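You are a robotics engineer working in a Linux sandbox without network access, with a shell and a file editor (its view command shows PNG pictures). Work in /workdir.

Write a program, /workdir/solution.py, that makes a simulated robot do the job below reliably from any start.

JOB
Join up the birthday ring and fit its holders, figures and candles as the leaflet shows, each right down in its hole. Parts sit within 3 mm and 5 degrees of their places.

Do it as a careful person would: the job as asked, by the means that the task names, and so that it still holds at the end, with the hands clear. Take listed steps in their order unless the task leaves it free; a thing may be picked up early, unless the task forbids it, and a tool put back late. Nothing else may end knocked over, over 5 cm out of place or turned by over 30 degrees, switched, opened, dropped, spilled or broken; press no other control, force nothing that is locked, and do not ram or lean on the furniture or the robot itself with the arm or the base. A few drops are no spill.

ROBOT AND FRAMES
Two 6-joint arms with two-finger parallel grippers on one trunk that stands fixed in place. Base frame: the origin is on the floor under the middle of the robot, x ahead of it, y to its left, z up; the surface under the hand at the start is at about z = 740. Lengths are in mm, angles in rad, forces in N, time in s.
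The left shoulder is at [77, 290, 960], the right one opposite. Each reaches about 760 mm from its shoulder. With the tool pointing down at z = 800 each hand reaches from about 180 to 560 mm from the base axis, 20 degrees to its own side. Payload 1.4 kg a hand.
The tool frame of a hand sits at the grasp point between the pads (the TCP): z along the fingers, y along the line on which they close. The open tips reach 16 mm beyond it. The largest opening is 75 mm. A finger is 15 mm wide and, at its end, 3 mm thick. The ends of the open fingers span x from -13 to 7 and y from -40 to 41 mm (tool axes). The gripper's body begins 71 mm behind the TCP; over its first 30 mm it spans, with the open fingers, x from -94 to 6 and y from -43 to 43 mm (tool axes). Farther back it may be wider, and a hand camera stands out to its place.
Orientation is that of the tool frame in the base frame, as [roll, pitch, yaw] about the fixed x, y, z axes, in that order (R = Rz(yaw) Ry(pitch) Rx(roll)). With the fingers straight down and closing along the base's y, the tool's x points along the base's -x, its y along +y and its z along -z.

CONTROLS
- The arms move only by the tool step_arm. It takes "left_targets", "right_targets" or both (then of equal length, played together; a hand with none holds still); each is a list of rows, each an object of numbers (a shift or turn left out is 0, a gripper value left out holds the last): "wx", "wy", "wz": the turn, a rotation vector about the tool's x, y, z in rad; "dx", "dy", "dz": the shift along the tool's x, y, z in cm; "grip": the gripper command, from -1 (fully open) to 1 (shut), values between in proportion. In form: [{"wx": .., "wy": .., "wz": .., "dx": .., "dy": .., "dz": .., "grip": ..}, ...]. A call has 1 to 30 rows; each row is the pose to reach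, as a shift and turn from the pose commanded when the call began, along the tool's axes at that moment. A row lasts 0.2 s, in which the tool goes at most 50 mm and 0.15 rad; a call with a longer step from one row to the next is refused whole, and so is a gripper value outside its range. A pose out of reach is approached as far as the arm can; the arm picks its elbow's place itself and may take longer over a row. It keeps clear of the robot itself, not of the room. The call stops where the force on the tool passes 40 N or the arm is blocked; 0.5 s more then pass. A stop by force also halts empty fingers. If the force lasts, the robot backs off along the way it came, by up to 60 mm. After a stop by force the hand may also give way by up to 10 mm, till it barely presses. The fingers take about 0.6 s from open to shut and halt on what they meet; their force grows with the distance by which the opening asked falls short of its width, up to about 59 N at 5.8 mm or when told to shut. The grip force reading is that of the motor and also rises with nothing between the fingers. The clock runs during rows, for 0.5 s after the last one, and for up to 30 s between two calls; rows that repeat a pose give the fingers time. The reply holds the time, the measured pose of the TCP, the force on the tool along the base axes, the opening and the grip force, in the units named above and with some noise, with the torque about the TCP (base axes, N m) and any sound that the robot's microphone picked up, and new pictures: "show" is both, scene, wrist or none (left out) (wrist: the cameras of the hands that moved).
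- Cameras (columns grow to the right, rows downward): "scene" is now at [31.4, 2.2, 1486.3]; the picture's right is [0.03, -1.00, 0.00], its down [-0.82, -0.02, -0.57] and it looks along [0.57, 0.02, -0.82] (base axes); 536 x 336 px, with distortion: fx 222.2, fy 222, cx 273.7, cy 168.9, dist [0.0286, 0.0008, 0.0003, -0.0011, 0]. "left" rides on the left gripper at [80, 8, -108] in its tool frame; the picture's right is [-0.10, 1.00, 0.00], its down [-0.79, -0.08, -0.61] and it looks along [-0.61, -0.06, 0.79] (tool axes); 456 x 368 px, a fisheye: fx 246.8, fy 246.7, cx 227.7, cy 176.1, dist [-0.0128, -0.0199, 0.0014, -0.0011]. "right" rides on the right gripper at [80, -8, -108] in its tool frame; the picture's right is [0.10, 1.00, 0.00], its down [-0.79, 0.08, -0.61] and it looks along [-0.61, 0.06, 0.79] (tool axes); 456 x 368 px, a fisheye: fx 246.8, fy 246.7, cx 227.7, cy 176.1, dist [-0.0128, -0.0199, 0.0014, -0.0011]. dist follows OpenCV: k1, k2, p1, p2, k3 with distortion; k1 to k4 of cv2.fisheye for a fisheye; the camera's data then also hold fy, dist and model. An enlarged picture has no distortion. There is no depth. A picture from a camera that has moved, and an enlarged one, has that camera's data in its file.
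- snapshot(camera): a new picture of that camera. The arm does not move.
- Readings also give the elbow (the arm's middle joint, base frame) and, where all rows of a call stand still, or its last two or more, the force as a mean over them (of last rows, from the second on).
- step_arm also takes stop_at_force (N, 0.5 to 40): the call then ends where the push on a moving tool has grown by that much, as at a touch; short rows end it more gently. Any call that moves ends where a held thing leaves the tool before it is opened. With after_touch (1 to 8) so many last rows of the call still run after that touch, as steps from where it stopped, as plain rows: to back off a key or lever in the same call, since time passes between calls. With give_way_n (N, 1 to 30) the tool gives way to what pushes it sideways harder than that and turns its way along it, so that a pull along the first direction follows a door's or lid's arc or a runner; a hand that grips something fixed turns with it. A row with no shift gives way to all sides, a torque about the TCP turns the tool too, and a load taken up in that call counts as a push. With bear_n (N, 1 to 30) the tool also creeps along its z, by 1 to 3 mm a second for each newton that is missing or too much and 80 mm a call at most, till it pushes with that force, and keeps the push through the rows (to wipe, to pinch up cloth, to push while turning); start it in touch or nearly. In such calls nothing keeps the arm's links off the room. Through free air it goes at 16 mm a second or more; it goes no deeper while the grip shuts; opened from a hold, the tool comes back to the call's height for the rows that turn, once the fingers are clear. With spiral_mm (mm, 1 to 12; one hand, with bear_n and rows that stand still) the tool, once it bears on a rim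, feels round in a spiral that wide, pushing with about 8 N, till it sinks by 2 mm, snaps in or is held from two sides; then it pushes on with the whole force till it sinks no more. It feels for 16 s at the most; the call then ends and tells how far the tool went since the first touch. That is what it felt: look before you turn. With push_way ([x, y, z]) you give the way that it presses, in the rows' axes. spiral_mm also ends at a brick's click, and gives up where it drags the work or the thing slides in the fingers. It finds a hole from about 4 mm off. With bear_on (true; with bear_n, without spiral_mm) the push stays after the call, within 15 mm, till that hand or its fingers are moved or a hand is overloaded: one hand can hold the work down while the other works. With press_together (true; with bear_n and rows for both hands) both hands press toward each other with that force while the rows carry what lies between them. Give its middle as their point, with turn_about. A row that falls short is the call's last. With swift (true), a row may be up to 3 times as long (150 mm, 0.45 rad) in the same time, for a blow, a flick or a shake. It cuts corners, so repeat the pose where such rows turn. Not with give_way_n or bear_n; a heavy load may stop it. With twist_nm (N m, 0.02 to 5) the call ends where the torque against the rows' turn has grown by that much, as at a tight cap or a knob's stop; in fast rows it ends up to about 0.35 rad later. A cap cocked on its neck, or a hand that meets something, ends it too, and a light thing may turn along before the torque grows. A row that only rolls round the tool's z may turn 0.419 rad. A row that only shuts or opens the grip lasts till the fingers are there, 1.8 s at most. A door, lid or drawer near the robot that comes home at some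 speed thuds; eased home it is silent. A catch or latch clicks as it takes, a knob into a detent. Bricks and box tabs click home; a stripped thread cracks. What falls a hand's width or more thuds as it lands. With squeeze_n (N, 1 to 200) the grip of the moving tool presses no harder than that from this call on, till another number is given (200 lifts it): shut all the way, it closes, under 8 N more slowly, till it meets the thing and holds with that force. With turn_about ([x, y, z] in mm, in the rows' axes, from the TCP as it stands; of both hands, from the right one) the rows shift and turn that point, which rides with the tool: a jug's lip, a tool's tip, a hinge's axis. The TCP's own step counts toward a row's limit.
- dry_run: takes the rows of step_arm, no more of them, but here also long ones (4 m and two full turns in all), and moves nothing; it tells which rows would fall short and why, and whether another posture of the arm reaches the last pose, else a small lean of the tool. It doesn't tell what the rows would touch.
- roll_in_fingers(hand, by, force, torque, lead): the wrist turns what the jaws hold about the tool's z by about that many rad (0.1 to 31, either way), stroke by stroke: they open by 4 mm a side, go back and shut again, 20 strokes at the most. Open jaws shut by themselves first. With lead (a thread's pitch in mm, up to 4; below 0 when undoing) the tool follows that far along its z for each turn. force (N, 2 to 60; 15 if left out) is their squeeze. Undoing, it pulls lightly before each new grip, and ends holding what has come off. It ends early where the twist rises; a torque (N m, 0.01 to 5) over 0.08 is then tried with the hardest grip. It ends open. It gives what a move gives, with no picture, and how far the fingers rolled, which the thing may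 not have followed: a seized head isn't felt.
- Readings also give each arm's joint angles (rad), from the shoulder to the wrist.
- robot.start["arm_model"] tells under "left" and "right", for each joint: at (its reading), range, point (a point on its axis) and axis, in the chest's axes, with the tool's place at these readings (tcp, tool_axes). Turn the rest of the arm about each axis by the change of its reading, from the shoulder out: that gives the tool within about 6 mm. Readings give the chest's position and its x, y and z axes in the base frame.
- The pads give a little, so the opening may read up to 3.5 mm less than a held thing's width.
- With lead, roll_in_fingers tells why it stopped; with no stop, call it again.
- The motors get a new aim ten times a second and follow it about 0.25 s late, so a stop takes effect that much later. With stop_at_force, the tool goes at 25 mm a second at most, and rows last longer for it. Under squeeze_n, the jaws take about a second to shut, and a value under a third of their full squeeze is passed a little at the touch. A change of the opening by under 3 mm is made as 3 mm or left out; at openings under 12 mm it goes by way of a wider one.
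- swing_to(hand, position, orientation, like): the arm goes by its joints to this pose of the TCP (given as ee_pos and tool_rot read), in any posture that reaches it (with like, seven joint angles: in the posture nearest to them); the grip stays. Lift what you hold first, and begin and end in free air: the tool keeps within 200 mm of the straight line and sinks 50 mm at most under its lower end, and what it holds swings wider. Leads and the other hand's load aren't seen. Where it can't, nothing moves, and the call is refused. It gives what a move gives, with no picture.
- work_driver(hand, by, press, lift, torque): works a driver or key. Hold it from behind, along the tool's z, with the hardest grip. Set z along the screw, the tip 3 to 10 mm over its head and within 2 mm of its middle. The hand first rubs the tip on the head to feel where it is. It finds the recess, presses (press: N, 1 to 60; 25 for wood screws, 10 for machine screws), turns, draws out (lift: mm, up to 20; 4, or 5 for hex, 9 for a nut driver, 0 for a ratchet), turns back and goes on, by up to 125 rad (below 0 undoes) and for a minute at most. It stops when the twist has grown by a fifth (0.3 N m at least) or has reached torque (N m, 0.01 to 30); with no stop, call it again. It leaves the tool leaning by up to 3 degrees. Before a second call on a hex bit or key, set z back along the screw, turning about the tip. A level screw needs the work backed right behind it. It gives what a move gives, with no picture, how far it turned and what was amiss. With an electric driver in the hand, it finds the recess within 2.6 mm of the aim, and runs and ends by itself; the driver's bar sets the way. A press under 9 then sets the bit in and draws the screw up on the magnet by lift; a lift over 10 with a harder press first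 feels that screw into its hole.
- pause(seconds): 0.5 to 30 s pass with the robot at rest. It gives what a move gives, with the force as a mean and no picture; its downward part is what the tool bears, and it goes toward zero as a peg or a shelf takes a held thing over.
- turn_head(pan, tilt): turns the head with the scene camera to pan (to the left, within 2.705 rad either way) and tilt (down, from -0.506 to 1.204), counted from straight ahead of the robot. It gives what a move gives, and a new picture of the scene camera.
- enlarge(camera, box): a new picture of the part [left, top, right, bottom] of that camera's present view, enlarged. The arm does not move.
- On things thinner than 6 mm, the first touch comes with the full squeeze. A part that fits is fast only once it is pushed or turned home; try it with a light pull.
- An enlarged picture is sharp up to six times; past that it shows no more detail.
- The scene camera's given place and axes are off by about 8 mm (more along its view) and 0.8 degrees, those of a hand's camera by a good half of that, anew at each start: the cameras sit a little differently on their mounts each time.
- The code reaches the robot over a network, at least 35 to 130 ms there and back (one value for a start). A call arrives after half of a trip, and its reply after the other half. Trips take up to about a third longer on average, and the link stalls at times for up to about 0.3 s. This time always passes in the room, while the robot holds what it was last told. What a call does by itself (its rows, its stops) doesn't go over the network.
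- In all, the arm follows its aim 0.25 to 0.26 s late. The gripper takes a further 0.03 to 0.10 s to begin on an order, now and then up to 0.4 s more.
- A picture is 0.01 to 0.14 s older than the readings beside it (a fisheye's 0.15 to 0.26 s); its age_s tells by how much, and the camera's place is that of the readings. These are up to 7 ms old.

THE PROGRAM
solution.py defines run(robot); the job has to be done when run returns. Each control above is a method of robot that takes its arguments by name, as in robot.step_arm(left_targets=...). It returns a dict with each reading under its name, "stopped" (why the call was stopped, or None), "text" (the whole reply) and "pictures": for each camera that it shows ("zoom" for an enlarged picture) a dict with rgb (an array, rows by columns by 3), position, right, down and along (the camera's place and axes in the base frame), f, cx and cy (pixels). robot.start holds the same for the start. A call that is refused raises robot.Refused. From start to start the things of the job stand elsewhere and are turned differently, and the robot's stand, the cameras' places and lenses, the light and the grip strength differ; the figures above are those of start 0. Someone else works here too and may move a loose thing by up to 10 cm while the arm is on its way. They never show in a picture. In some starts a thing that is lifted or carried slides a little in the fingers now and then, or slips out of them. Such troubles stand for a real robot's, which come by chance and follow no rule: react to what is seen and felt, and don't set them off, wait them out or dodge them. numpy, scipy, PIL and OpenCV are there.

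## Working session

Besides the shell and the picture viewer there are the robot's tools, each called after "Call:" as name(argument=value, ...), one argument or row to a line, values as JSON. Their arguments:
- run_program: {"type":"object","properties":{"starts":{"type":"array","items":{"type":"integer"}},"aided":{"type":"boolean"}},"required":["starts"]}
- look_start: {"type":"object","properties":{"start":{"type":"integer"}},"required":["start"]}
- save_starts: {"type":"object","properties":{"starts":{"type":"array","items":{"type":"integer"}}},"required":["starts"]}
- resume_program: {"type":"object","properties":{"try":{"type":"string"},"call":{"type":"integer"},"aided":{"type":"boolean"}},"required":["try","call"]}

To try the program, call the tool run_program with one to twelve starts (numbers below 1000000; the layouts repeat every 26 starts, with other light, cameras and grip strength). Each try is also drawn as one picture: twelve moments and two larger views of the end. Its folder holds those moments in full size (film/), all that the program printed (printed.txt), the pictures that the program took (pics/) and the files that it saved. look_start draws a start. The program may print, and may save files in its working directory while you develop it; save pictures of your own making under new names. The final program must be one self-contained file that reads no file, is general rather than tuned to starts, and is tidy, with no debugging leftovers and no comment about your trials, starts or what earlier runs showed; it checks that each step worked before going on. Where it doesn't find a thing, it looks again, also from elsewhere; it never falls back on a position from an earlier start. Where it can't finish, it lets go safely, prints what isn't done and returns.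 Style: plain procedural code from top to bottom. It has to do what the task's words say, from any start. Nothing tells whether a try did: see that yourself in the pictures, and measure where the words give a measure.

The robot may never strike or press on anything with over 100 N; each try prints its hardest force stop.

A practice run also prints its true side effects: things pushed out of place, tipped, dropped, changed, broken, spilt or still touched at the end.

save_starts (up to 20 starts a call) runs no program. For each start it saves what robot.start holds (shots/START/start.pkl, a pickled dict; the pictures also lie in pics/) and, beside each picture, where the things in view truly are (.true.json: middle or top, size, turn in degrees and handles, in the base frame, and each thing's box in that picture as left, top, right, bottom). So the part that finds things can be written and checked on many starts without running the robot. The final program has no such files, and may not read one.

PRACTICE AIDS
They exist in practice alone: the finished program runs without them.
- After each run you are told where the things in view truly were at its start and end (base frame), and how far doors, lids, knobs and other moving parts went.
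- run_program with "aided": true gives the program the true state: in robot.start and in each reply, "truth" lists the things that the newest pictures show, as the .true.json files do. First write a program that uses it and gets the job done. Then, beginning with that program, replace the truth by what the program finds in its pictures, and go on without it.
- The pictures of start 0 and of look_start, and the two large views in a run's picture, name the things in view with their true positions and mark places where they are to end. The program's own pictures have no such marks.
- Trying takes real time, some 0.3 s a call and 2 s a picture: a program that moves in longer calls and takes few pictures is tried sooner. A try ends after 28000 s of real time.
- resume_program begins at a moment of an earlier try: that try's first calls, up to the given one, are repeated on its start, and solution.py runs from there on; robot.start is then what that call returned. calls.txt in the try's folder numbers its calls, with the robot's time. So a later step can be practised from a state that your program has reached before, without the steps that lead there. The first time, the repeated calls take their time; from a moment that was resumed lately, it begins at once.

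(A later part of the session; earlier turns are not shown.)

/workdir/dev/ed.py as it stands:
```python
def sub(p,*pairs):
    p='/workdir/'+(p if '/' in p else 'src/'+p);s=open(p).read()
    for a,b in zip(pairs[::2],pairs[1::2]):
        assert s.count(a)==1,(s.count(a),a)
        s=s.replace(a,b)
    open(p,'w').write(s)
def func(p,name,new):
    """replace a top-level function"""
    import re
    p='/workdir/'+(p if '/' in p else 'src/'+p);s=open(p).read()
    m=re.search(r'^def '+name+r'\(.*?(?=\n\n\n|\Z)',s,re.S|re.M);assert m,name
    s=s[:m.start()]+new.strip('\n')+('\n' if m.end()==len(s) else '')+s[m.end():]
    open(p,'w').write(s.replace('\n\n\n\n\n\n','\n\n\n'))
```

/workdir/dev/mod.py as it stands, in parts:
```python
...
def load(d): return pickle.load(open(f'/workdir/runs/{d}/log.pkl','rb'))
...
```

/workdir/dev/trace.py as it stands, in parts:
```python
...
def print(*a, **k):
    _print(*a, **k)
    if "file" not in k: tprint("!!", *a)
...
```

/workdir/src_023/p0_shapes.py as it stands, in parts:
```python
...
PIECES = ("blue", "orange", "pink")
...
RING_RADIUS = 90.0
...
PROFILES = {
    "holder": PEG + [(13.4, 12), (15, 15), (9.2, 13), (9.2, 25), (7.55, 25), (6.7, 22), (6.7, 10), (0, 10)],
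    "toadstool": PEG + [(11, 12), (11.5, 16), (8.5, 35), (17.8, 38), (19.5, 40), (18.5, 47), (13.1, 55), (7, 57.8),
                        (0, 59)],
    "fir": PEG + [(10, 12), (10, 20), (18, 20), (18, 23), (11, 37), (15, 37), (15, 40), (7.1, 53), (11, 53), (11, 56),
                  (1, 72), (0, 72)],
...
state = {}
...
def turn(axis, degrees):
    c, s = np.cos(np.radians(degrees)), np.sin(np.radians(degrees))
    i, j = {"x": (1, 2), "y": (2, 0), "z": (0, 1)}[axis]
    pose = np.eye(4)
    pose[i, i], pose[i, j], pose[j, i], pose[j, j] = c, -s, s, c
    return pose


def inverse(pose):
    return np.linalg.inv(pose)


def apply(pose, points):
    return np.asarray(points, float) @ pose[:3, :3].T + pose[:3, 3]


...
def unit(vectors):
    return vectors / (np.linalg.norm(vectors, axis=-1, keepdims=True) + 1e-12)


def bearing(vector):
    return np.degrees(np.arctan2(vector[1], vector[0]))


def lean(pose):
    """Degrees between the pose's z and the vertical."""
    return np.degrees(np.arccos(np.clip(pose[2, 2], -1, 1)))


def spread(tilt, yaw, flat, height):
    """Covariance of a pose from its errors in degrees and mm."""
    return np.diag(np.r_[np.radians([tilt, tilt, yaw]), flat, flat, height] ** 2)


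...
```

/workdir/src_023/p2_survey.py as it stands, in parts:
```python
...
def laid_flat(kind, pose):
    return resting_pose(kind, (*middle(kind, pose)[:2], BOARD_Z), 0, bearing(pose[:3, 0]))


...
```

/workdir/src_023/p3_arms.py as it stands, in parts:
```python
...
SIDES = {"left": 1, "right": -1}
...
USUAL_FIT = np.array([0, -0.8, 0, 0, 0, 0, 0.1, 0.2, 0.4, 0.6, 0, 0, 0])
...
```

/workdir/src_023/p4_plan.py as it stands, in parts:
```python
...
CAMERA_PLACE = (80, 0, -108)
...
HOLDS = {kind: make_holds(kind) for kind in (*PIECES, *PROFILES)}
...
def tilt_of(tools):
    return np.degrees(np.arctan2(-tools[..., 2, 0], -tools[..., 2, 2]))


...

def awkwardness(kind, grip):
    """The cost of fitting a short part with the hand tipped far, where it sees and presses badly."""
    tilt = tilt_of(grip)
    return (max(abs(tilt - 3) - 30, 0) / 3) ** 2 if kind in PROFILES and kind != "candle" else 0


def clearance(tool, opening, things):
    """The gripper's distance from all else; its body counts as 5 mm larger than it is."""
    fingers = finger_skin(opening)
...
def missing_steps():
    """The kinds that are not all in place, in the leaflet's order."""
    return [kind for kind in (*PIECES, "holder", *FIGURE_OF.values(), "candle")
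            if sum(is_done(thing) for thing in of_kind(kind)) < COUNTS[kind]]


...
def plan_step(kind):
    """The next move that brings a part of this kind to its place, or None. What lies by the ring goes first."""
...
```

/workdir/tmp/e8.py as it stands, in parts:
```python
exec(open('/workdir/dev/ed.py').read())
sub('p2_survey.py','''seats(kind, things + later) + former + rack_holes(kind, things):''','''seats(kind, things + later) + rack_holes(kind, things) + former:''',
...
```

```bash
cd /workdir && sed -n 120,200p dev/mock.py | cut -c1-330; cat dev/ed.py; grep -n "def unit" -A3 src/p0*.py; grep -n "CAMERA_PLACE" src/*.py
```

```text
    return dict(image=p['rgb'],f=p['f'],centre=np.array([p['cx'],p['cy']]),pose=frame(np.transpose([p['right'],p['down'],p['along']]),p['position']),true=R.a[camera]['true']@R.a[camera]['mount'],bias=rng.normal(size=3))
def head_view(): R.t+=3;return dict(image=np.zeros((1007,1802,3),np.uint8),f=1000.,centre=np.array([1008.,331]),pose=R.head,true=R.headtrue)
def sights(view,kind):
    for t in of_kind(kind,TT):
        P=view['pose']@inverse(view['true'])@t['pose'];c=middle(kind,P);n=.25/pixels_per_mm(view,c)+.15
        if in_picture(view,project(view,apply(P,SHAPES[kind]['skin']))).mean()>(.15 if kind in PIECES else .5): yield about(P,c,rnd(n if kind in PIECES else 1.5*n,n))
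def measure(view,kind,prior,cov,others=(),reach=10.):
    for P in sights(view,kind):
        if kind in PROFILES: P=spun(P,prior[:3,1])
        c=middle(kind,prior);d=middle(kind,P)-c;b=between(prior,P);ray=unit(c-view['pose'][:3,3])
        if np.linalg.norm(np.cross(d,ray))<reach+2 and abs(d@ray)<15+.8*np.sqrt(ray@cov[3:,3:]@ray) and np.linalg.norm(b[:3])<(.15 if kind in PIECES else .45):
            I=np.diag(1/np.r_[np.radians([.2]*3),[.25]*3]**2)
            if kind in PROFILES: I[:3,:3]-=np.outer(P[:3,2],P[:3,2])*I[0,0]*.999
            return nudge(prior,b),I,.9
    return prior,np.zeros((6,6)),.3
def search(view,kind,tilts,known):
    return [(.9,P) for P in sights(view,kind) if (kind in PIECES or min(abs(lean(P)-x) for x in tilts)<15) and P[2,3]<850 and ('gripper' in view or lean(P)<15 or rng.random()>.25*TROUBLE)]
def quality(view,mask,kind,pose,found,others): return found
def tint_mask(view,kind): return None
def find_board(view): state.update({k:W[k] for k in('board','board size','leaflet')})
def head_correction(view,pieces): return shift(3,-2,0)@R.headtrue@inverse(R.head)
def match_map(hand,view):
    pose=shift(*apply(state['board'],(0,0,20)));seen=about(view['pose']@inverse(view['true'])@pose,pose[:3,3],rnd(.1,.3))
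    slopes,arm_error=fit_slopes(hand,view,pose);error=arm_error+MAP_ERROR;I=np.diag(1/np.r_[np.radians([.1]*3),[.3]*3]**2)
    learn(hand,view,slopes,I@np.linalg.inv(np.eye(6)+error@I),between(seen,pose),pose@inverse(seen)@view['gripper'][0]);return True
def fit_mount(hand,view): state[hand]['mount']=R.a[hand]['mount']@rnd(.05,.4);state[hand]['mount found']=.9;aim_view(hand,view)
'''
TRACE=open('/workdir/dev/trace.py').read().replace('def _dump(): pickle','def _dump(): 0 and pickle').replace('cv2.imencode(','0 and cv2.imencode(')
for L in sys.argv[2:]:
    d=f'/workdir/tmp/mock/{L}';os.makedirs(d,exist_ok=True);os.chdir(d);t0=time.time()
    g=dict(LAYOUT=int(L)%26,SEED=int(L),TROUBLE=float(sys.argv[1]),pickle=pickle)
    exec(compile(SRC,'src','exec'),g);g['cv2'].setNumThreads(1);exec(compile(MOCK,'mock','exec'),g);exec(compile(TRACE,'trace','exec'),g)
    g['CAP']=5000;out=[];g['_print']=lambda *a,**k: print(*a,**k) if 'file' in k else out.append(' '.join(map(str,a)))
    g['run'](g['R'])
    TT=g['TT'];ok=sum(g['is_seated'](t,TT) for t in TT if t['kind'] not in g['RACKS'])
    import collections
    print(L,'OK' if ok==18 else f'FAIL {ok}','%.0fs'%(time.time()-t0),'|',' / '.join(out).replace('Trying again: ','')[:900],'|',dict(collections.Counter(' '.join(e.split()[:2]) for e in g['EV'])),flush=True)
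def sub(p,*pairs):
    p='/workdir/'+(p if '/' in p else 'src/'+p);s=open(p).read()
    for a,b in zip(pairs[::2],pairs[1::2]):
        assert s.count(a)==1,(s.count(a),a)
        s=s.replace(a,b)
    open(p,'w').write(s)
def func(p,name,new):
    """replace a top-level function"""
    import re
    p='/workdir/'+(p if '/' in p else 'src/'+p);s=open(p).read()
    m=re.search(r'^def '+name+r'\(.*?(?=\n\n\n|\Z)',s,re.S|re.M);assert m,name
    s=s[:m.start()]+new.strip('\n')+('\n' if m.end()==len(s) else '')+s[m.end():]
    open(p,'w').write(s.replace('\n\n\n\n\n\n','\n\n\n'))
86:def unit(vectors):
87-    return vectors / (np.linalg.norm(vectors, axis=-1, keepdims=True) + 1e-12)
88-
89-
src/p4_plan.py:15:CAMERA_PLACE = (80, 0, -108)
src/p4_plan.py:112:    seen = unhidden(spots + (0, 0, 12), apply(raised(tool, 15), CAMERA_PLACE), others).mean()
```

```bash
cd /workdir && cat > tmp/e1.py <<'EOF'
exec(open('/workdir/dev/ed.py').read())
sub('p4_plan.py','CAMERA_PLACE = (80, 0, -108)\n','CAMERA_PLACE, CAMERA_AXIS = (80, 0, -108), (-0.61, 0, 0.79)\n')
func('p4_plan.py','awkwardness','''
def awkwardness(kind, grip):
    """The cost of fitting a piece whose socket hardly shows, or a short part with the hand tipped far."""
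    if kind in ("orange", "pink"):
        sight = unit(apply(inverse(grip) @ turn("z", -60), (RING_RADIUS, 10, 20)) - CAMERA_PLACE)
        return (max(np.degrees(np.arccos(sight @ CAMERA_AXIS)) - 48, 0) / 2) ** 2
    return (max(abs(tilt_of(grip) - 3) - 30, 0) / 3) ** 2 if kind in PROFILES and kind != "candle" else 0
''')
EOF
python3 tmp/e1.py && cat > tmp/q11.py <<'EOF'
exec(open('/workdir/dev/mod.py').read())
for k in ('orange','pink'):
  seen=set()
  for h in HOLDS[k]:
    G=h['grip'];p=apply(G,(0,0,10));ang=bearing(p);key=(int(np.sign((turn('z',-ang)@G)[1,0])),int(round(ang/15)*15),int(round(tilt_of(G))))
    if key[2] in(0,20) and key not in seen: seen.add(key);print(k[0],key,'%.1f'%awkwardness(k,G),end=' | ')
  print()
  break
EOF
python3 tmp/q11.py; W=260 tmp/mk2.sh 0 2 5 21 24; for s in 2 5 21 24; do echo == $s; grep -E "PLAN|PLACE|plan" tmp/mock/$s/trace.txt | grep -E "blue|orange|pink" | cut -c1-170; done
```

```text
o (1, -45, 0) 0.0 | o (1, -45, 20) 0.0 | o (-1, -45, 20) 0.0 | o (1, -30, 20) 0.0 | o (-1, -30, 20) 0.0 | o (1, -15, 20) 0.0 | o (-1, -15, 20) 0.0 | o (1, 0, 20) 0.0 | o (-1, 0, 20) 0.0 | o (1, 15, 20) 0.0 | o (-1, 15, 20) 0.1 | o (1, 30, 20) 0.0 | o (-1, 30, 20) 21.3 | o (1, 45, 20) 0.0 | o (-1, 45, 0) 24.3 | o (-1, 45, 20) 48.6 | 
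5 OK 15s | the pink can't be brought there as it is held / The ring is complete. / t 912.6000000000593 calls 566 | {'HIT gripper': 2}
2 OK 15s | The ring is complete. / t 965.0000000000679 calls 586 | {}
21 OK 14s | The ring is complete. / t 938.2000000000628 calls 567 | {}
24 OK 15s | The ring is complete. / t 873.4000000000519 calls 546 | {}
== 2
  62.6 PLACE #28 orange [352. 512. 748.] tilt 29 [real 1 cpu 2]
 109.6 PLACE #49 orange [424. 255. 748.] tilt 5 [real 2 cpu 2]
 177.8 PLACE #94 pink [423. 255. 748.] tilt 5 [real 2 cpu 3]
== 5
  55.2 PLACE #24 orange [373. 215. 748.] tilt 20 [real 1 cpu 2]
 112.0 PLACE #64 pink [373. 215. 748.] tilt -15 [real 2 cpu 2]
 129.2 PLACE #78 pink [373. 215. 748.] tilt -15 [real 2 cpu 3]
== 21
  62.4 PLACE #27 orange [363. 254. 748.] tilt 25 [real 1 cpu 2]
 112.0 PLACE #56 pink [363. 254. 748.] tilt 0 [real 2 cpu 2]
== 24
  59.2 PLACE #26 orange [416. 303. 748.] tilt 45 [real 1 cpu 2]
 119.4 PLACE #68 pink [416. 303. 748.] tilt 9 [real 2 cpu 2]
```

```bash
cd /workdir && grep -nE "PICK|PLACE|EVENT|!!|Trying" tmp/mock/5/trace.txt | head -14 | cut -c1-220; sed -n '/PLACE #64/,/placed;/p' tmp/mock/5/trace.txt | cut -c1-200 | head -40; cat dev/trace.py | head -70 | cut -c1-250
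```

```text
9:  36.2 PICK #16 orange left [532. 491. 748.] tilt 20 cost 2.2  [real 1 cpu 2]
16:  55.2 PLACE #24 orange [373. 215. 748.] tilt 20 [real 1 cpu 2]
57:  95.8 PICK #57 pink left [346. 524. 748.] tilt -15 cost 9.5  [real 1 cpu 2]
64: 112.0 PLACE #64 pink [373. 215. 748.] tilt -15 [real 2 cpu 2]
80: 128.2 !! Trying again: the pink can't be brought there as it is held
81: 129.2 PLACE #78 pink [373. 215. 748.] tilt -15 [real 2 cpu 3]
112: 151.4 EVENT HIT gripper -3.2 orange [282. 195. 769.]
118: 155.6 EVENT HIT gripper -2.9 orange [281. 195. 770.]
125: 167.8 PICK #116 holder left [280. -52. 748.] tilt 5 cost 0.7  [real 4 cpu 4]
134: 198.6 PLACE #127 holder [441. 273. 756.] tilt 5 [real 4 cpu 5]
155: 223.6 PICK #145 holder left [348. -51. 748.] tilt 5 cost 0.7  [real 5 cpu 5]
162: 240.4 PLACE #152 holder [388. 303. 756.] tilt 5 [real 5 cpu 6]
187: 268.8 PICK #173 holder left [279.  24. 748.] tilt 5 cost 0.7  [real 6 cpu 6]
196: 288.2 PLACE #182 holder [441. 157. 756.] tilt 5 [real 6 cpu 6]
 112.0 PLACE #64 pink [373. 215. 748.] tilt -15 [real 2 cpu 2]
 120.4   travel to [286. 193. 806.] err [-0.2 -0.6  0.1]
 120.4    #67 see blue f=469 found 0.90 d [-0.   0.3 -0.2 -2.  -0.2 -0.5] sd [0.2 0.2 0.2 0.2 0.2 0.2]
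 120.4    #68 see orange f=485 found 0.90 d [-0.5  0.3  0.9 -0.1  0.1  0.5] sd [0.2 0.2 0.2 0.2 0.2 0.2]
 120.4    #69 see pink f=362 found 0.90 d [ 0.4 -0.3 -0.1 -0.4 -0.2  0.8] sd [0.2 0.2 0.2 0.2 0.2 0.2]
 120.4   offset beside 1.01 above 37.23 [ 0.8 -0.6 35.8  0.7 -0.7 37.2] tilt 0.8 chord -0.94
 124.0   ease [ -0.6   0.7 -11.7] err [ 0.3 -0.1  0.2] F 0
 124.0    #71 see blue f=467 found 0.90 d [-0.1 -0.  -0.1  0.5  0.4  0.3] sd [0.2 0.2 0.2 0.2 0.2 0.2]
 124.0    #72 see orange f=465 found 0.90 d [ 0.9 -0.7 -0.4 -0.6 -1.2 -0.2] sd [0.2 0.2 0.2 0.2 0.2 0.2]
 124.0    #73 see pink f=360 found 0.90 d [-0.1  0.3  0.2  0.   0.3 -0.6] sd [0.2 0.2 0.2 0.2 0.2 0.2]
 124.0   offset beside 0.46 above 24.57 [ 0.5  0.  24.6  0.5  0.  23.6] tilt 0.4 chord -0.55
 128.2   ease [ -0.5   0.  -10.5] err [ 0.8 -0.5  0.6] F 0
 128.2    #75 see blue f=477 found 0.90 d [-0.5 -0.   0.  -0.5 -0.7  0. ] sd [0.2 0.2 0.2 0.2 0.2 0.2]
 128.2    #76 see orange f=442 found 0.90 d [-0.   0.3  0.1  0.9  1.   0.1] sd [0.2 0.2 0.2 0.2 0.2 0.2]
 128.2    #77 see pink f=363 found 0.90 d [ 0.3 -0.6 -0.1  0.5 -0.1  0.8] sd [0.2 0.2 0.2 0.2 0.2 0.2]
 128.2   offset beside 1.50 above 15.44 [ 1.1 -1.  14.   1.3 -0.6 15.4] tilt 1.1 chord -1.05
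 128.2 !! Trying again: the pink can't be brought there as it is held
 129.2 PLACE #78 pink [373. 215. 748.] tilt -15 [real 2 cpu 3]
 134.4   travel to [286. 193. 806.] err [-3. -0. -2.]
 134.4    #81 see blue f=484 found 0.90 d [-0.2  0.2  0.2 -1.3 -0.3 -0.3] sd [0.2 0.2 0.2 0.2 0.2 0.2]
 134.4    #82 see orange f=475 found 0.90 d [-0.2  0.2 -0.5 -0.3 -0.4 -0.6] sd [0.2 0.2 0.2 0.2 0.2 0.2]
 134.4    #83 see pink f=376 found 0.90 d [-0.4  0.4  0.1 -0.7 -0.2 -0.5] sd [0.2 0.2 0.2 0.2 0.2 0.2]
 134.4   offset beside 3.24 above 34.11 [-3.1 -0.2 34.1 -3.2 -0.4 32.4] tilt 0.7 chord -0.56
 137.8   ease [  3.    0.2 -10.1] err [-0.7  0.5 -0.9] F 0
 137.8    #85 see blue f=486 found 0.90 d [ 0.2  0.2 -0.5  1.   0.5  0.6] sd [0.2 0.2 0.2 0.2 0.2 0.2]
 137.8    #86 see orange f=453 found 0.90 d [-0.4 -0.9  0.2 -0.7 -1.  -0.6] sd [0.2 0.2 0.2 0.2 0.2 0.2]
 137.8    #87 see pink f=360 found 0.90 d [-0.  -0.   0.2 -0.2  0.3  0.1] sd [0.2 0.2 0.2 0.2 0.2 0.2]
 137.8   offset beside 1.73 above 23.48 [-1.4  0.6 23.1 -1.1  1.4 23.5] tilt 0.2 chord -0.53
 141.0   ease [ 1.4 -0.6  0.9] err [ 1.8 -0.   0.7] F 0
 141.0    #89 see blue f=465 found 0.90 d [-0.6 -0.1  0.2 -0.2 -0.7  0.3] sd [0.2 0.2 0.2 0.2 0.2 0.2]
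 141.0    #90 see orange f=459 found 0.90 d [ 0.7  0.4 -0.   0.2  1.   0.3] sd [0.2 0.2 0.2 0.2 0.2 0.2]
 141.0    #91 see pink f=360 found 0.90 d [ 0.1  0.3 -0.2  0.2 -0.1  0.2] sd [0.2 0.2 0.2 0.2 0.2 0.2]
 141.0   offset beside 2.04 above 24.66 [ 1.8 -0.3 24.7  2.   0.2 23.4] tilt 0.7 chord -0.36
 144.2   ease [-1.9  0.4 -0.5] err [-1.   0.  -0.6] F 0
 144.2    #93 see blue f=465 found 0.90 d [ 0.7 -0.2  0.3  0.1  0.1 -0.5] sd [0.2 0.2 0.2 0.2 0.2 0.2]
 144.2    #94 see orange f=455 found 0.90 d [-0.6  0.2 -0.2  0.3 -0.2  0.5] sd [0.2 0.2 0.2 0.2 0.2 0.2]
 144.2    #95 see pink f=360 found 0.90 d [ 0.3  0.8 -0.1  0.   0.1 -0.7] sd [0.2 0.2 0.2 0.2 0.2 0.2]
 144.2   offset beside 1.49 above 24.27 [-1.1  0.9 24.3 -1.5  0.  22. ] tilt 1.2 chord -0.56
 147.4   ease [ 1.  -0.9 -0.3] err [0.3 0.1 0.5] F 0
 147.4    #97 see blue f=469 found 0.90 d [ 0.  -0.2 -0.3 -0.1  0.5 -0.3] sd [0.2 0.2 0.2 0.2 0.2 0.2]


# ================= development trace (never part of the final program)
import pickle, time, traceback
np.set_printoptions(precision=2, suppress=True, linewidth=200)
T0 = time.time(); CAP = 1550
TR = {"n": 0, "log": [], "out": open("trace.txt", "w"), "truth": None}
def tprint(*a):
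    print("%6.1f" % state["reply"]["t"], *a, *([f"[real {time.time() - T0:.0f} cpu {time.process_time():.0f}]"] if str(a[0])[:4] in ("PICK", "SURV", "PLAC") else []), file=TR["out"], flush=True)
def _wrap(name, after=None, before=None):
    fn = globals()[name]
    def w(*a, **k):
        b = before(*a, **k) if before else None
        r = fn(*a, **k)
        if after: after(r, b, *a, **k)
        return r
    globals()[name] = w
def _called(r, b, name, **k):
    TR["n"] += 1
    if state["reply"]["t"] > CAP: raise KeyboardInterrupt("cap")
    if r.get("truth"): TR["truth"] = r["truth"]
    TR["log"].append((TR["n"], name, {q: v for q, v in k.items() if not q.endswith("targets")}, {q: v for q, v in r.items() if q not in ("pictures", "text")}))
    if r.get("stopped"): tprint("STOPPED", name, r["stopped"])
    if "ound" in r.get("text", ""): tprint("SOUND", [l for l in r["text"].split("\n") if "ound" in l])
_wrap("call", _called)
def _slim(t): return {k: (v.copy() if hasattr(v, "copy") else v) for k, v in t.items() if k in ("kind", "pose", "error", "in hand")}
def _save_view(tag, view):
    v = {k: x for k, x in view.items() if k not in ("maps", "hsv", "image")}
    v["jpg"] = cv2.imencode(".jpg", np.clip(view["image"], 0, 255).astype(np.uint8), [1, 96])[1]
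    v.update(things=[_slim(t) for t in state["things"]], n=TR["n"], tag=tag, truth=TR["truth"], world={k: state.get(k) for k in ("board", "board size", "leaflet")})
    TR.setdefault("views", []).append(v); return v
def _hv(r, b, hand, *a): r["rec"] = _save_view(hand, r); r["rec"]["fits"] = []; r["rec"]["arm"] = {k: np.copy(x) for k, x in state[hand].items() if k != "lens"}
_wrap("hand_view", _hv)
def _measured(r, b, view, kind, prior, cov, others=(), reach=10.0):
    if "rec" in view:
        view["rec"]["fits"].append(dict(kind=kind, prior=prior, cov=cov, reach=reach, pose=r[0], found=r[2], info=r[1], cam=view["pose"], gripper=view["gripper"], others=[_slim(t) for t in others]))
        d = between(prior, r[0]); sd = np.sqrt(np.diag(np.linalg.inv(r[1] + np.linalg.inv(cov))))
        tprint(f"   #{TR['n']} see {kind} f={view['f']:.0f} found {r[2]:.2f} d", np.r_[np.degrees(d[:3]), d[3:]].round(1), "sd", np.r_[np.degrees(sd[:3]), sd[3:]].round(1))
_wrap("measure", _measured)
_wrap("head_view", lambda r, b: TR.update(head=r))
def _surveyed(r, b):
    _save_view("head", TR["head"]); tprint("SURVEY", len(state["things"]), "missing", missing_steps(), " ".join("%s(%d,%d,%d/%d)" % (t["kind"][:3], *t["pose"][:3, 3].round(), lean(t["pose"])) for t in state["things"] if not is_done(t) and t["kind"] n
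_wrap("survey", _surveyed)
_wrap("seek", lambda r, b, hand, point, kind: tprint("SEEK", hand, kind, point.round(), r, (state["things"][-1]["pose"][:3, 3].round(), int(lean(state["things"][-1]["pose"]))) if r else ""))
_wrap("fit_mount", lambda r, b, hand, view: tprint("mount", hand, "%.2f" % state[hand]["mount found"], (between(state[hand]["given mount"], state[hand]["mount"]) * (57.3, 57.3, 57.3, 1, 1, 1)).round(2)))
_wrap("calibrate", lambda r, b, hand: tprint("CAL", hand, state[hand]["fit"]))
def _tl(T): return int(np.degrees(np.arctan2(-T[2, 0], -T[2, 2])))
_wrap("pick", lambda r, b, p: tprint("  picked" if state["held"] is not None else "  NOT PICKED", opening_of(p["hand"])), lambda p: tprint(f"PICK #{TR['n']}", p["thing"]["kind"], p["hand"], p["thing"]["pose"][:3, 3].round(), "tilt", _tl(p["tool"]), "
_wrap("place", lambda r, b, p: (tprint("  placed; done:", is_done(p["thing"]), "off", np.round(offset_from(p["thing"]["kind"], p["thing"]["pose"], min(seats(p["thing"]["kind"]) or [p["goal"]], key=lambda s: np.linalg.norm(s[:3, 3] - p["goal"][:3, 3])
def _off(r, b, kind, pose, goal):
    if state["held"] is not None: tprint("  offset beside %.2f above %.2f" % r, joint_errors(pose, goal).ravel().round(1) if kind in PIECES else (pose[:3, 3] - goal[:3, 3]).round(1), "tilt %.1f" % lean(inverse(goal) @ pose), "chord %.2f" % chord_erro
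_wrap("offset_from", _off)
_wrap("ease", lambda r, b, hand, tool, *a: tprint("  ease", (tool[:3, 3] - b[:3, 3]).round(1), "err", (true_tool(hand)[:3, 3] - tool[:3, 3]).round(1), "F", state["reply"][hand + "_contact_force"]), lambda hand, *a: true_tool(hand))
_wrap("travel", lambda r, b, hand, tool: tprint("  travel to", tool[:3, 3].round(), "err", (true_tool(hand)[:3, 3] - tool[:3, 3]).round(1)))
def _dump(): pickle.dump((TR["log"], TR.get("views", []), {h: {k: x for k, x in state[h].items() if k != "lens"} for h in SIDES}), open("trace.pkl", "wb"))
_print = print
def print(*a, **k):
    _print(*a, **k)
    if "file" not in k: tprint("!!", *a)
_run = run
def run(robot):
    try: _run(robot)
    except BaseException: print(traceback.format_exc()[-500:] if state["reply"]["t"] <= CAP else f"CAP {missing_steps()}")
    _dump(); _print("t", state["reply"]["t"], "calls", TR["n"])
```

```bash
cd /workdir && cat > tmp/q12.py <<'EOF'
exec(open('/workdir/dev/mod.py').read())
import sys
for L in map(int,sys.argv[1:]):
    W=pickle.load(open(f'/workdir/tmp/mos/{L}.world','rb'))
    out=[]
    for wt in (0,1):
        state.clear();state.update({k:W[k] for k in('board','board size','leaflet')})
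        state.update({'things':[dict(kind=t['kind'],pose=t['pose'].copy(),error=spread(1,1,1,1)) for t in W['things']],'held':None,'busy hand':'left','failed tools':[]})
        for h in SIDES: state[h]={'fit':USUAL_FIT}
        for t in state['things']:
            if t['kind'] in PIECES and lean(t['pose'])<3: t['pose']=laid_flat(t['kind'],t['pose'])
        if 'A0' not in globals(): A0=awkwardness
        awkwardness=lambda k,g: A0(k,g)*(wt if k in PIECES else 1)
        s=''
        for _ in range(6):
            k=missing_steps()[0]
            if k not in PIECES: break
            p=plan_step(k)
            if not p: s+=' NONE';break
            G=p['hold']['grip'];ang=bearing(apply(G,(0,0,10)))
            s+=' %s%s(%d,%d,%d)%.1f'%(p['thing']['kind'][0],'R' if p['rest'] else '',np.sign((turn('z',-ang)@G)[1,0]),round(ang/15)*15,round(tilt_of(G)),p['cost'])
            p['thing']['pose']=p['goal']
        out.append(s)
    print(L,out[0],'' if out[0]==out[1] else ' ==> '+out[1],flush=True)
EOF
OMP_NUM_THREADS=1 python3 tmp/q12.py $(seq 0 25)
```

```text
0  o(1,0,25)2.7 p(-1,15,5)2.6 
1  o(1,0,15)2.3 p(-1,0,5)2.2 
2  oR(-1,-30,30)11.6 o(-1,45,0)4.7 p(-1,0,5)1.8  ==>  oR(-1,-30,30)12.2 o(1,45,5)5.5 p(-1,0,5)1.8
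3  o(1,0,5)3.7 p(-1,15,5)2.4 
4  o(1,0,5)2.7 p(-1,0,5)1.8 
5  o(1,0,20)2.2 p(-1,45,0)4.9  ==>  o(1,0,20)2.2 p(1,-45,-15)9.5
6  o(1,15,20)3.1 p(-1,0,5)1.6 
7  o(1,0,5)3.6 p(-1,0,5)1.9 
8  o(1,0,20)2.6 p(-1,0,5)1.6 
9  oR(-1,-45,40)14.0 o(-1,30,5)3.9 p(-1,0,5)2.2  ==>  oR(-1,-45,40)14.8 o(1,-45,0)4.8 p(-1,0,5)2.2
10  oR(-1,-15,25)9.5 o(1,-15,5)2.7 p(-1,15,5)2.7 
11  b(-1,0,5)2.2 oR(-1,-15,25)10.5 o(1,-45,0)4.8 p(-1,15,5)2.2 
12  o(1,0,10)2.0 p(-1,0,5)1.9 
13  o(1,-45,25)7.6 p(-1,45,0)4.6  ==>  o(1,-45,25)7.6 p(1,-45,10)6.5
14  o(1,0,20)2.3 p(-1,0,5)2.1 
15  o(1,-45,-5)6.4 p(-1,0,5)2.0 
16  b(1,0,5)1.9 o(-1,45,-20)10.2 p(-1,0,5)1.8  ==>  b(1,0,5)1.9 o(-1,45,-25)12.0 p(-1,0,5)1.8
17  o(1,-15,20)3.0 p(-1,0,5)2.0 
18  o(1,0,20)2.2 p(-1,30,5)3.3  ==>  o(1,0,20)2.2 p(-1,15,5)4.7
19  o(1,0,5)2.7 p(-1,0,5)1.6 
20  o(1,-15,30)3.4 p(-1,15,5)2.2 
21  o(1,-15,5)5.3 p(-1,45,0)4.7  ==>  o(1,-15,5)5.3 p(-1,45,-25)11.3
22  o(1,0,5)2.1 p(-1,0,10)2.4 
23  o(1,45,25)8.5 p(-1,0,5)2.3 
24  o(1,-15,45)5.7 p(-1,45,0)4.6  ==>  o(1,-15,45)5.7 p(1,-45,15)6.8
25  o(1,0,10)2.4 p(-1,0,5)2.1 
```

```bash
cd /workdir && cat > tmp/e1.py <<'EOF'
exec(open('/workdir/dev/ed.py').read())
func('p4_plan.py','awkwardness','''
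def awkwardness(kind, grip):
    """The cost of making the first joint at the rim of the view, or of fitting a short part with the hand tipped far."""
    if kind == "orange":
        sight = unit(apply(inverse(grip) @ turn("z", -60), (RING_RADIUS, 10, 20)) - CAMERA_PLACE)
        return (max(np.degrees(np.arccos(sight @ CAMERA_AXIS)) - 45, 0) / 2) ** 2
    return (max(abs(tilt_of(grip) - 3) - 30, 0) / 3) ** 2 if kind in PROFILES and kind != "candle" else 0
'''.replace('"""The cost of making the first joint at the rim of the view, or of fitting a short part with the hand tipped far."""','"""The cost of making the first joint at the rim of the view, or fitting a short part with the hand tipped far."""'))
EOF
python3 tmp/e1.py; OMP_NUM_THREADS=1 python3 tmp/q12.py 2 9 11 16 13 23; awk 'length>120' src/*.py | wc -l; W=220 tmp/mk2.sh 0 2 5 9 11 16 21 42 37
```

```text
2  oR(-1,-30,30)11.6 o(-1,45,0)4.7 p(-1,0,5)1.8  ==>  oR(-1,-30,30)12.2 o(1,45,5)5.5 p(-1,0,5)1.8
9  oR(-1,-45,40)14.0 o(-1,30,5)3.9 p(-1,0,5)2.2  ==>  oR(-1,-45,40)14.8 o(1,-45,0)4.8 p(-1,0,5)2.2
11  b(-1,0,5)2.2 oR(-1,-15,25)10.5 o(1,-45,0)4.8 p(-1,15,5)2.2 
16  b(1,0,5)1.9 o(-1,45,-20)10.2 p(-1,0,5)1.8  ==>  b(1,0,5)1.9 o(-1,45,-25)17.7 p(-1,0,5)1.8
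13  o(1,-45,25)7.6 p(-1,45,0)4.6 
23  o(1,45,25)8.5 p(-1,0,5)2.3 
0
5 OK 15s | The ring is complete. / t 895.000000000056 calls 551 | {}
2 OK 16s | The ring is complete. / t 965.0000000000679 calls 586 | {}
9 OK 16s | The ring is complete. / t 963.0000000000673 calls 583 | {'HIT gripper': 3, 'HIT held': 1}
11 OK 15s | The ring is complete. / t 978.6000000000698 calls 586 | {}
21 OK 14s | The ring is complete. / t 929.4000000000615 calls 559 | {}
16 OK 16s | The ring is complete. / t 931.4000000000622 calls 553 | {}
42 OK 16s | The ring is complete. / t 953.4000000000664 calls 571 | {}
37 OK 15s | The ring is complete. / t 993.0000000000723 calls 604 | {'HIT gripper': 1}
```

```bash
cd /workdir && for s in 9 37 16; do echo == $s; grep -nE "PICK|PLACE|EVENT|!!|Trying" tmp/mock/$s/trace.txt | grep -B2 -A1 EVENT | cut -c1-150 | head -16;  grep -E "PICK|PLACE" tmp/mock/$s/trace.txt | head -6 | cut -c1-100; done
```

```text
== 9
9:  35.8 PICK #16 orange left [535. 453. 761.] tilt 31 cost 13.6 rest [real 2 cpu 3]
12:  46.2 EVENT HIT gripper -5.3 orange [590. 389. 764.]
13:  46.2 EVENT HIT gripper -3.9 orange [590. 390. 765.]
14:  46.2 EVENT HIT gripper -4.8 orange [590. 390. 765.]
21:  59.2 PLACE #26 orange [442. 405. 748.] tilt 40 [real 2 cpu 3]
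--
462: 716.6 PLACE #432 candle [435. 292. 766.] tilt 34 [real 11 cpu 11]
493: 746.2 PICK #453 candle left [547. -42. 748.] tilt 40 cost 2.9  [real 11 cpu 12]
498: 759.2 EVENT HIT held -3.8 candle [544. -35. 756.]
501: 763.2 PLACE #460 candle [490. 147. 769.] tilt 41 [real 12 cpu 12]
  35.8 PICK #16 orange left [535. 453. 761.] tilt 31 cost 13.6 rest [real 2 cpu 3]
  59.2 PLACE #26 orange [442. 405. 748.] tilt 40 [real 2 cpu 3]
  82.0 PICK #37 orange left [442. 406. 748.] tilt 5 cost 2.6  [real 2 cpu 3]
 107.8 PLACE #48 orange [422. 203. 748.] tilt 5 [real 2 cpu 3]
 148.6 PICK #78 pink left [421. 584. 748.] tilt 5 cost 2.1  [real 3 cpu 4]
 169.2 PLACE #87 pink [421. 204. 748.] tilt 5 [real 3 cpu 4]
== 37
16:  54.4 PLACE #24 blue [418. 211. 748.] tilt 5 [real 2 cpu 2]
27:  80.2 PICK #36 orange left [516. 593. 748.] tilt 25 cost 10.5 rest [real 2 cpu 3]
30:  87.2 EVENT HIT gripper -3.8 orange [555. 516. 762.]
37:  99.8 PLACE #45 orange [385. 500. 748.] tilt 25 [real 2 cpu 3]
  35.8 PICK #16 blue left [344. 178. 748.] tilt 5 cost 2.2  [real 1 cpu 2]
  54.4 PLACE #24 blue [418. 211. 748.] tilt 5 [real 2 cpu 2]
  80.2 PICK #36 orange left [516. 593. 748.] tilt 25 cost 10.5 rest [real 2 cpu 3]
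  99.8 PLACE #45 orange [385. 500. 748.] tilt 25 [real 2 cpu 3]
 126.4 PICK #57 orange left [382. 500. 748.] tilt 0 cost 4.8  [real 2 cpu 3]
 147.2 PLACE #65 orange [416. 213. 748.] tilt 0 [real 2 cpu 3]
== 16
  36.0 PICK #16 blue left [448. 123. 748.] tilt 5 cost 1.9  [real 2 cpu 2]
  57.4 PLACE #26 blue [363. 292. 748.] tilt 5 [real 2 cpu 3]
  83.8 PICK #38 orange left [454. 611. 748.] tilt -24 cost 17.6  [real 2 cpu 3]
 110.6 PLACE #48 orange [362. 292. 748.] tilt -24 [real 2 cpu 3]
 166.8 PICK #88 pink left [284. 632. 748.] tilt 5 cost 1.8  [real 3 cpu 3]
 191.8 PLACE #98 pink [362. 292. 748.] tilt 5 [real 3 cpu 4]
```

```bash
cd /workdir && sed -n 9,22p tmp/mock/9/trace.txt | cut -c1-170; sed -n 27,37p tmp/mock/37/trace.txt | cut -c1-170; for r in runs/024_start*61 runs/02*_start*37; do echo $r; grep -m1 -A9 "PICK.*orange" $r/trace.txt | cut -c1-170; done
```

```text
  35.8 PICK #16 orange left [535. 453. 761.] tilt 31 cost 13.6 rest [real 2 cpu 3]
  46.2   travel to [597. 384. 804.] err [0.5 0.4 0.4]
  46.2    #20 see orange f=440 found 0.90 d [-1.2 -0.3  0.  -2.8 -0.1  0.7] sd [0.2 0.2 0.2 0.2 0.2 0.2]
  46.2 EVENT HIT gripper -5.3 orange [590. 389. 764.]
  46.2 EVENT HIT gripper -3.9 orange [590. 390. 765.]
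  46.2 EVENT HIT gripper -4.8 orange [590. 390. 765.]
  50.0   ease [ -3.2  -0.3 -33. ] err [-2.1 -0.  -2.3] F 0
  50.0    #22 see orange f=453 found 0.90 d [ 0.6  0.1  0.   0.  -0.3 -0.2] sd [0.2 0.2 0.2 0.2 0.2 0.2]
  53.2   ease [ 2.1 -0.3  1.3] err [ 0.2  0.2 -0.7] F 0
  53.2    #24 see orange f=455 found 0.90 d [-0.6 -0.2  0.2 -0.1 -0.   0.1] sd [0.2 0.2 0.2 0.2 0.2 0.2]
  59.2   ease [-0.1  0.1 25.8] err [-1.2  1.8 -1.4] F 0
  59.2   picked 46.55
  59.2 PLACE #26 orange [442. 405. 748.] tilt 40 [real 2 cpu 3]
  65.2   travel to [503. 338. 784.] err [ 1.5 -0.   2.1]
  80.2 PICK #36 orange left [516. 593. 748.] tilt 25 cost 10.5 rest [real 2 cpu 3]
  87.2   travel to [561. 515. 796.] err [-1.8  0.8 -3.1]
  87.2    #39 see orange f=454 found 0.90 d [-0.3 -0.2  0.5 -2.8 -2.2 -1.7] sd [0.2 0.2 0.2 0.2 0.2 0.2]
  87.2 EVENT HIT gripper -3.8 orange [555. 516. 762.]
  90.8   ease [ -0.6  -2.4 -24.2] err [-0.1 -1.3 -1. ] F 0
  90.8    #41 see orange f=419 found 0.90 d [-0.1 -0.2 -0.1  0.6  0.7 -0.6] sd [0.2 0.2 0.2 0.2 0.2 0.2]
  94.0   ease [0.5 1.9 0.7] err [ 0.3 -1.2 -0.4] F 0
  94.0    #43 see orange f=423 found 0.90 d [ 0.3  0.5 -0.2 -0.4 -0.3  1.3] sd [0.2 0.2 0.2 0.2 0.2 0.2]
  99.8   ease [-0.8  0.6 24.9] err [-0.9  0.7 -1.3] F 0
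  99.8   picked 46.55
  99.8 PLACE #45 orange [385. 500. 748.] tilt 25 [real 2 cpu 3]
runs/024_start61
  65.4 PICK #26 orange left [507. 447. 763.] tilt 26 cost 14.6 rest [real 158 cpu 29]
  76.2   travel to [570. 379. 804.] err [-1.5 -0.5 -3.9]
  76.2    #30 see orange f=379 found 0.90 d [ 0.4  0.4 -0.1  0.6 -0.6 -0. ] sd [0.1 0.1 0.1 0.1 0.1 0.2]
  80.3   ease [  2.1  -0.3 -29.7] err [-0.5  0.9 -0.6] F [-1.6, 0.0, -0.4]
  80.3    #32 see orange f=418 found 0.90 d [ 0.   0.2 -0.   0.1 -0.1  0.1] sd [0.  0.1 0.1 0.1 0.1 0.1]
  86.6   ease [ 0.2 -0.7 23. ] err [-2.3 -2.4 -2.6] F [0.2, 0.9, -0.3]
  86.6   picked 47.8
  86.6 PLACE #34 orange [294. 356. 748.] tilt 34 [real 210 cpu 30]
  94.5   travel to [381. 375. 785.] err [2.9 0.4 0.6]
  94.5    #37 see orange f=418 found 0.87 d [-0.2  0.   0.1  0.  -0.8 -0.9] sd [0.1 0.  0.1 0.1 0.2 0.1]
runs/020_start37
 108.2 PICK #51 orange left [501. 593. 748.] tilt 25 cost 9.5 rest [real 449 cpu 33]
 115.7   travel to [546. 515. 796.] err [0.7 0.6 1.3]
 115.7    #54 see orange f=411 found 0.71 d [ 0.4  1.  -0.2 -4.3 -0.8 -6.6] sd [0.1 0.1 0.1 0.1 0.1 0.2]
 120.5   ease [ -4.3  -1.9 -35.3] err [-0.6  0.8  0.4] F [1.2, 0.8, 0.4]
 120.5    #56 see orange f=389 found 0.85 d [ 0.1  0.1  0.3  0.9 -0.7  0.1] sd [0.1 0.1 0.1 0.1 0.1 0.2]
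 124.5   ease [ 2.  -1.3 -0.5] err [-0.9 -0.3 -1.9] F [0.6, 0.5, 0.8]
 124.5    #58 see orange f=395 found 0.83 d [ 0.2 -0.   0.1  0.2 -0.6  0.3] sd [0.1 0.1 0.1 0.1 0.1 0.2]
 128.4   ease [ 1.2 -0.3  2. ] err [ 0.8  0.3 -0.5] F [-0.1, 0.7, 0.6]
 128.4    #60 see orange f=383 found 0.83 d [-0.1 -0.  -0.   0.2  0.5 -0.4] sd [0.1 0.1 0.1 0.1 0.1 0.2]
 134.4   ease [-0.3  0.2 24.3] err [-2.8 -3.4 -2.4] F [0.5, 0.4, -0.4]
```

```bash
cd /workdir && sed -i 's/sight @ CAMERA_AXIS)) - 45, 0) \/ 2/sight @ CAMERA_AXIS)) - 40, 0) \/ 2/' src/p4_plan.py && OMP_NUM_THREADS=1 python3 tmp/q12.py 2 9 11 16 13 23 && W=200 tmp/mk2.sh 0 16 42 2 28 && grep -E "PICK|PLACE" tmp/mock/16/trace.txt | head -8 | cut -c1-100; ./mk.sh final; rm -rf src_025; cp -r src src_025
```

```text
2  oR(-1,-30,30)11.6 o(-1,45,0)4.7 p(-1,0,5)1.8  ==>  oR(-1,-30,30)12.2 o(1,45,5)5.5 p(-1,0,5)1.8
9  oR(-1,-45,40)14.0 o(-1,30,5)3.9 p(-1,0,5)2.2  ==>  oR(-1,-45,40)14.8 o(1,-45,0)4.8 p(-1,0,5)2.2
11  b(-1,0,5)2.2 oR(-1,-15,25)10.5 o(1,-45,0)4.8 p(-1,15,5)2.2 
16  b(1,0,5)1.9 o(-1,45,-20)10.2 p(-1,0,5)1.8  ==>  b(1,0,5)1.9 oR(1,45,40)13.5 o(1,0,5)1.9 p(-1,0,5)1.8
13  o(1,-45,25)7.6 p(-1,45,0)4.6 
23  o(1,45,25)8.5 p(-1,0,5)2.3 
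42 OK 17s | The ring is complete. / t 975.6000000000703 calls 588 | {}
16 OK 18s | The ring is complete. / t 962.0000000000668 calls 576 | {}
2 OK 16s | The ring is complete. / t 965.0000000000679 calls 586 | {}
28 OK 20s | the orange piece is not where it was / the orange piece is not where it was / the orange piece is not where it was / the orange piece is not where it was / The ring is complete. / t 1190.8
  36.0 PICK #16 blue left [448. 123. 748.] tilt 5 cost 1.9  [real 2 cpu 3]
  57.4 PLACE #26 blue [363. 292. 748.] tilt 5 [real 2 cpu 3]
  83.8 PICK #38 orange left [454. 611. 748.] tilt 40 cost 13.8 rest [real 2 cpu 3]
 106.8 PLACE #49 orange [388. 388. 748.] tilt 40 [real 2 cpu 3]
 137.8 PICK #62 orange left [381. 383. 748.] tilt 5 cost 1.9  [real 3 cpu 4]
 154.4 PLACE #69 orange [362. 292. 748.] tilt 5 [real 3 cpu 4]
 196.6 PICK #102 pink left [284. 632. 748.] tilt 5 cost 1.8  [real 3 cpu 4]
 212.0 PLACE #109 pink [361. 292. 748.] tilt 5 [real 3 cpu 4]
2221 solution.py
```

```bash
cd /workdir && grep -nE "PICK|PLACE|EVENT|!!|SURVEY" tmp/mock/28/trace.txt | head -16 | cut -c1-150;  grep -m1 -B8 '!!' tmp/mock/28/trace.txt | cut -c1-170
```

```text
1:   7.4 SURVEY 20 missing ['orange', 'pink', 'holder', 'toadstool', 'fir', 'pear', 'candle'] ora(507,609,748/0) pin(262,554,748/0) toa(475,-11,748/0)
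9:  36.2 PICK #16 orange left [507. 609. 748.] tilt 29 cost 12.2 rest [real 1 cpu 2]
20:  62.4 PLACE #28 orange [352. 512. 748.] tilt 29 [real 1 cpu 2]
31:  87.8 PICK #40 orange left [350. 512. 748.] tilt 5 cost 5.5  [real 2 cpu 3]
40: 109.6 PLACE #49 orange [424. 254. 748.] tilt 5 [real 2 cpu 3]
81: 155.4 PICK #83 pink left [262. 554. 748.] tilt 5 cost 1.8  [real 2 cpu 3]
88: 171.4 PLACE #90 pink [424. 255. 748.] tilt 5 [real 2 cpu 3]
117: 199.0 !! Trying again: the orange piece is not where it was
118: 200.0 PLACE #115 pink [424. 255. 748.] tilt 4 [real 3 cpu 4]
152: 226.4 !! Trying again: the orange piece is not where it was
153: 227.4 PLACE #144 pink [338. 498. 748.] tilt 4 [real 3 cpu 4]
164: 260.0 SURVEY 20 missing ['pink', 'holder', 'toadstool', 'fir', 'pear', 'candle'] pin(338,498,748/0) toa(475,-11,748/0) fir(502,-125,748/0) pea(47
165: 260.0 PICK #159 pink left [338. 498. 748.] tilt 20 cost 2.0  [real 4 cpu 5]
172: 281.0 PLACE #166 pink [425. 254. 748.] tilt 20 [real 4 cpu 5]
176: 288.2 !! Trying again: the orange piece is not where it was
177: 289.2 PLACE #171 pink [425. 254. 748.] tilt 19 [real 5 cpu 5]
 195.0   ease [  0.4   0.4 -11. ] err [-0.3 -0.4 -0. ] F 0
 195.0    #109 see blue f=464 found 0.90 d [-0.7  0.3 -0.1 -0.6  0.1  0.6] sd [0.2 0.2 0.2 0.2 0.2 0.2]
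 195.0    #110 see orange f=798 found 0.90 d [ 0.7 -0.1  0.3  1.3 -0.  -0.6] sd [0.2 0.2 0.2 0.2 0.2 0.2]
 195.0    #111 see pink f=367 found 0.90 d [-0.6  0.4 -0.1  0.1  0.3 -0.6] sd [0.2 0.2 0.2 0.2 0.2 0.2]
 195.0   offset beside 0.31 above 13.36 [-0.2 -0.1 13.4 -0.2 -0.2 13. ] tilt 0.1 chord -0.33
 199.0   ease [  0.2   0.2 -14.7] err [-0.4 -0.8  1.5] F 0
 199.0    #113 see blue f=483 found 0.90 d [-0.1 -0.   0.1  1.3  0.  -0.5] sd [0.2 0.2 0.2 0.2 0.2 0.2]
 199.0    #114 see orange f=831 found 0.30 d [0. 0. 0. 0. 0. 0.] sd [0.3 0.3 1.  1.5 1.5 0.4]
 199.0 !! Trying again: the orange piece is not where it was
```

```bash
cd /workdir && for r in runs/02[014]_start*; do [ -f $r/trace.txt ] && echo -n "${r:5:3}/${r: -2} " && sed -n '/PLACE.*pink/,/placed;/p' $r/trace.txt | grep "see orange" | awk '{gsub("f=","",$5); n++; f=f" "$5"/"$7} END{print substr(f,1,100)}'; done; sed -n '88,116p' tmp/mock/28/trace.txt | grep "see orange" | cut -c1-60; grep -n "def in_picture" -A6 src/p1*.py
```

```text
020/26  219/0.87 213/0.90 214/0.94 212/0.93 214/0.95 209/0.93 204/0.92 212/0.93
020/27  628/0.41 231/0.78 691/0.68 676/0.78 610/0.83 613/0.60 608/0.75 604/0.73 576/0.79 614/0.67 617/0.72 
020/28 
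020/29  221/0.77 216/0.87 214/0.84 216/0.80 217/0.88
020/30  227/0.85 227/0.93 227/0.90 228/0.88 228/0.91 225/0.89 442/0.85 224/0.89
020/32  227/0.85 225/0.89 227/0.89 539/0.82 224/0.87
020/33  221/0.88 222/0.93 222/0.93 222/0.96 222/0.93 222/0.92 222/0.92 222/0.93 221/0.93 223/0.91 222/0.94
020/34  228/0.85 228/0.92 229/0.88 229/0.91 229/0.90 229/0.88 228/0.91 225/0.91 229/0.91 229/0.91 224/0.91 
020/37  221/0.78 216/0.92 217/0.92 217/0.91 214/0.91 210/0.93 217/0.94
020/40  227/0.87 223/0.93 224/0.94 227/0.92 223/0.91 222/0.92 222/0.94 226/0.93 222/0.90 223/0.90
020/41  224/0.86 226/0.91 225/0.91 228/0.89 508/0.83 226/0.94
020/42  224/0.85 224/0.90 224/0.90 225/0.89 502/0.84 223/0.91
021/38  228/0.93 231/0.91 229/0.89 230/0.91 478/0.79 479/0.82 229/0.85
021/39  222/0.88 214/0.89 215/0.87 214/0.87 214/0.87 214/0.87 214/0.89 214/0.88 212/0.87 213/0.82 216/0.90
021/43  222/0.89 223/0.91 223/0.90 223/0.90 218/0.90 222/0.89 222/0.85
021/44  209/0.89 205/0.88 345/0.82 204/0.89 205/0.90 204/0.89 202/0.89 204/0.89 204/0.90 344/0.80 647/0.77 
021/45  223/0.95 224/0.92 225/0.91 224/0.92 224/0.91 224/0.90 225/0.91 224/0.90 225/0.88 224/0.84 224/0.94
021/47  648/0.69 660/0.71 660/0.76 667/0.75 660/0.75 660/0.75 667/0.80 667/0.83 672/0.86 670/0.87 660/0.86 
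021/58  232/0.90 234/0.88 234/0.87 544/0.81 233/0.89 233/0.92 570/0.79 599/0.89 231/0.89
021/62  221/0.95 216/0.94 215/0.91 213/0.90 208/0.89 216/0.94
021/63  218/0.91 213/0.92 212/0.91 209/0.90 204/0.90 213/0.94
024/48  458/0.82 448/0.83 441/0.79 433/0.86 416/0.83 440/0.79 420/0.82 450/0.79 424/0.82 425/0.85 435/0.87 
024/49  223/0.89 217/0.89 216/0.88 218/0.90 217/0.89 216/0.88 218/0.90 216/0.88 217/0.90 214/0.89 210/0.89 
024/50  353/0.87 362/0.85 341/0.88 360/0.85 650/0.72 352/0.82
024/54  220/0.93 224/0.90 223/0.91 224/0.90 222/0.93 223/0.93 222/0.91 223/0.92 225/0.91 223/0.87 223/0.93
024/57  359/0.85 354/0.85 352/0.86 357/0.86 358/0.86 375/0.83 664/0.77 363/0.82
024/61  224/0.92 224/0.92 226/0.89 505/0.86 224/0.93
024/68  222/0.95 224/0.91 225/0.90 224/0.92 224/0.93 224/0.91 222/0.92 224/0.92 225/0.91 223/0.92 225/0.93 
024/89  219/0.91 212/0.88 210/0.89 213/0.90 208/0.87 202/0.88 212/0.87
 181.0    #94 see orange f=473 found 0.90 d [-0.3  0.1 -0.3 
 184.4    #98 see orange f=492 found 0.90 d [ 0.1 -0.2  0.7 
 187.6    #102 see orange f=481 found 0.90 d [-0.   0.1 -0.5
 190.8    #106 see orange f=485 found 0.90 d [-0.4 -0.1 -0.2
 195.0    #110 see orange f=798 found 0.90 d [ 0.7 -0.1  0.3
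 199.0    #114 see orange f=831 found 0.30 d [0. 0. 0. 0. 0.
22:def in_picture(view, pixels, border=3):
23-    return ((pixels >= border) & (pixels < np.array(view["image"].shape[1::-1]) - 1 - border)).all(-1)
24-
25-
26-def pixels_per_mm(view, point):
27-    return view["f"] / max(apply(inverse(view["pose"]), point)[2], 30)
28-
```

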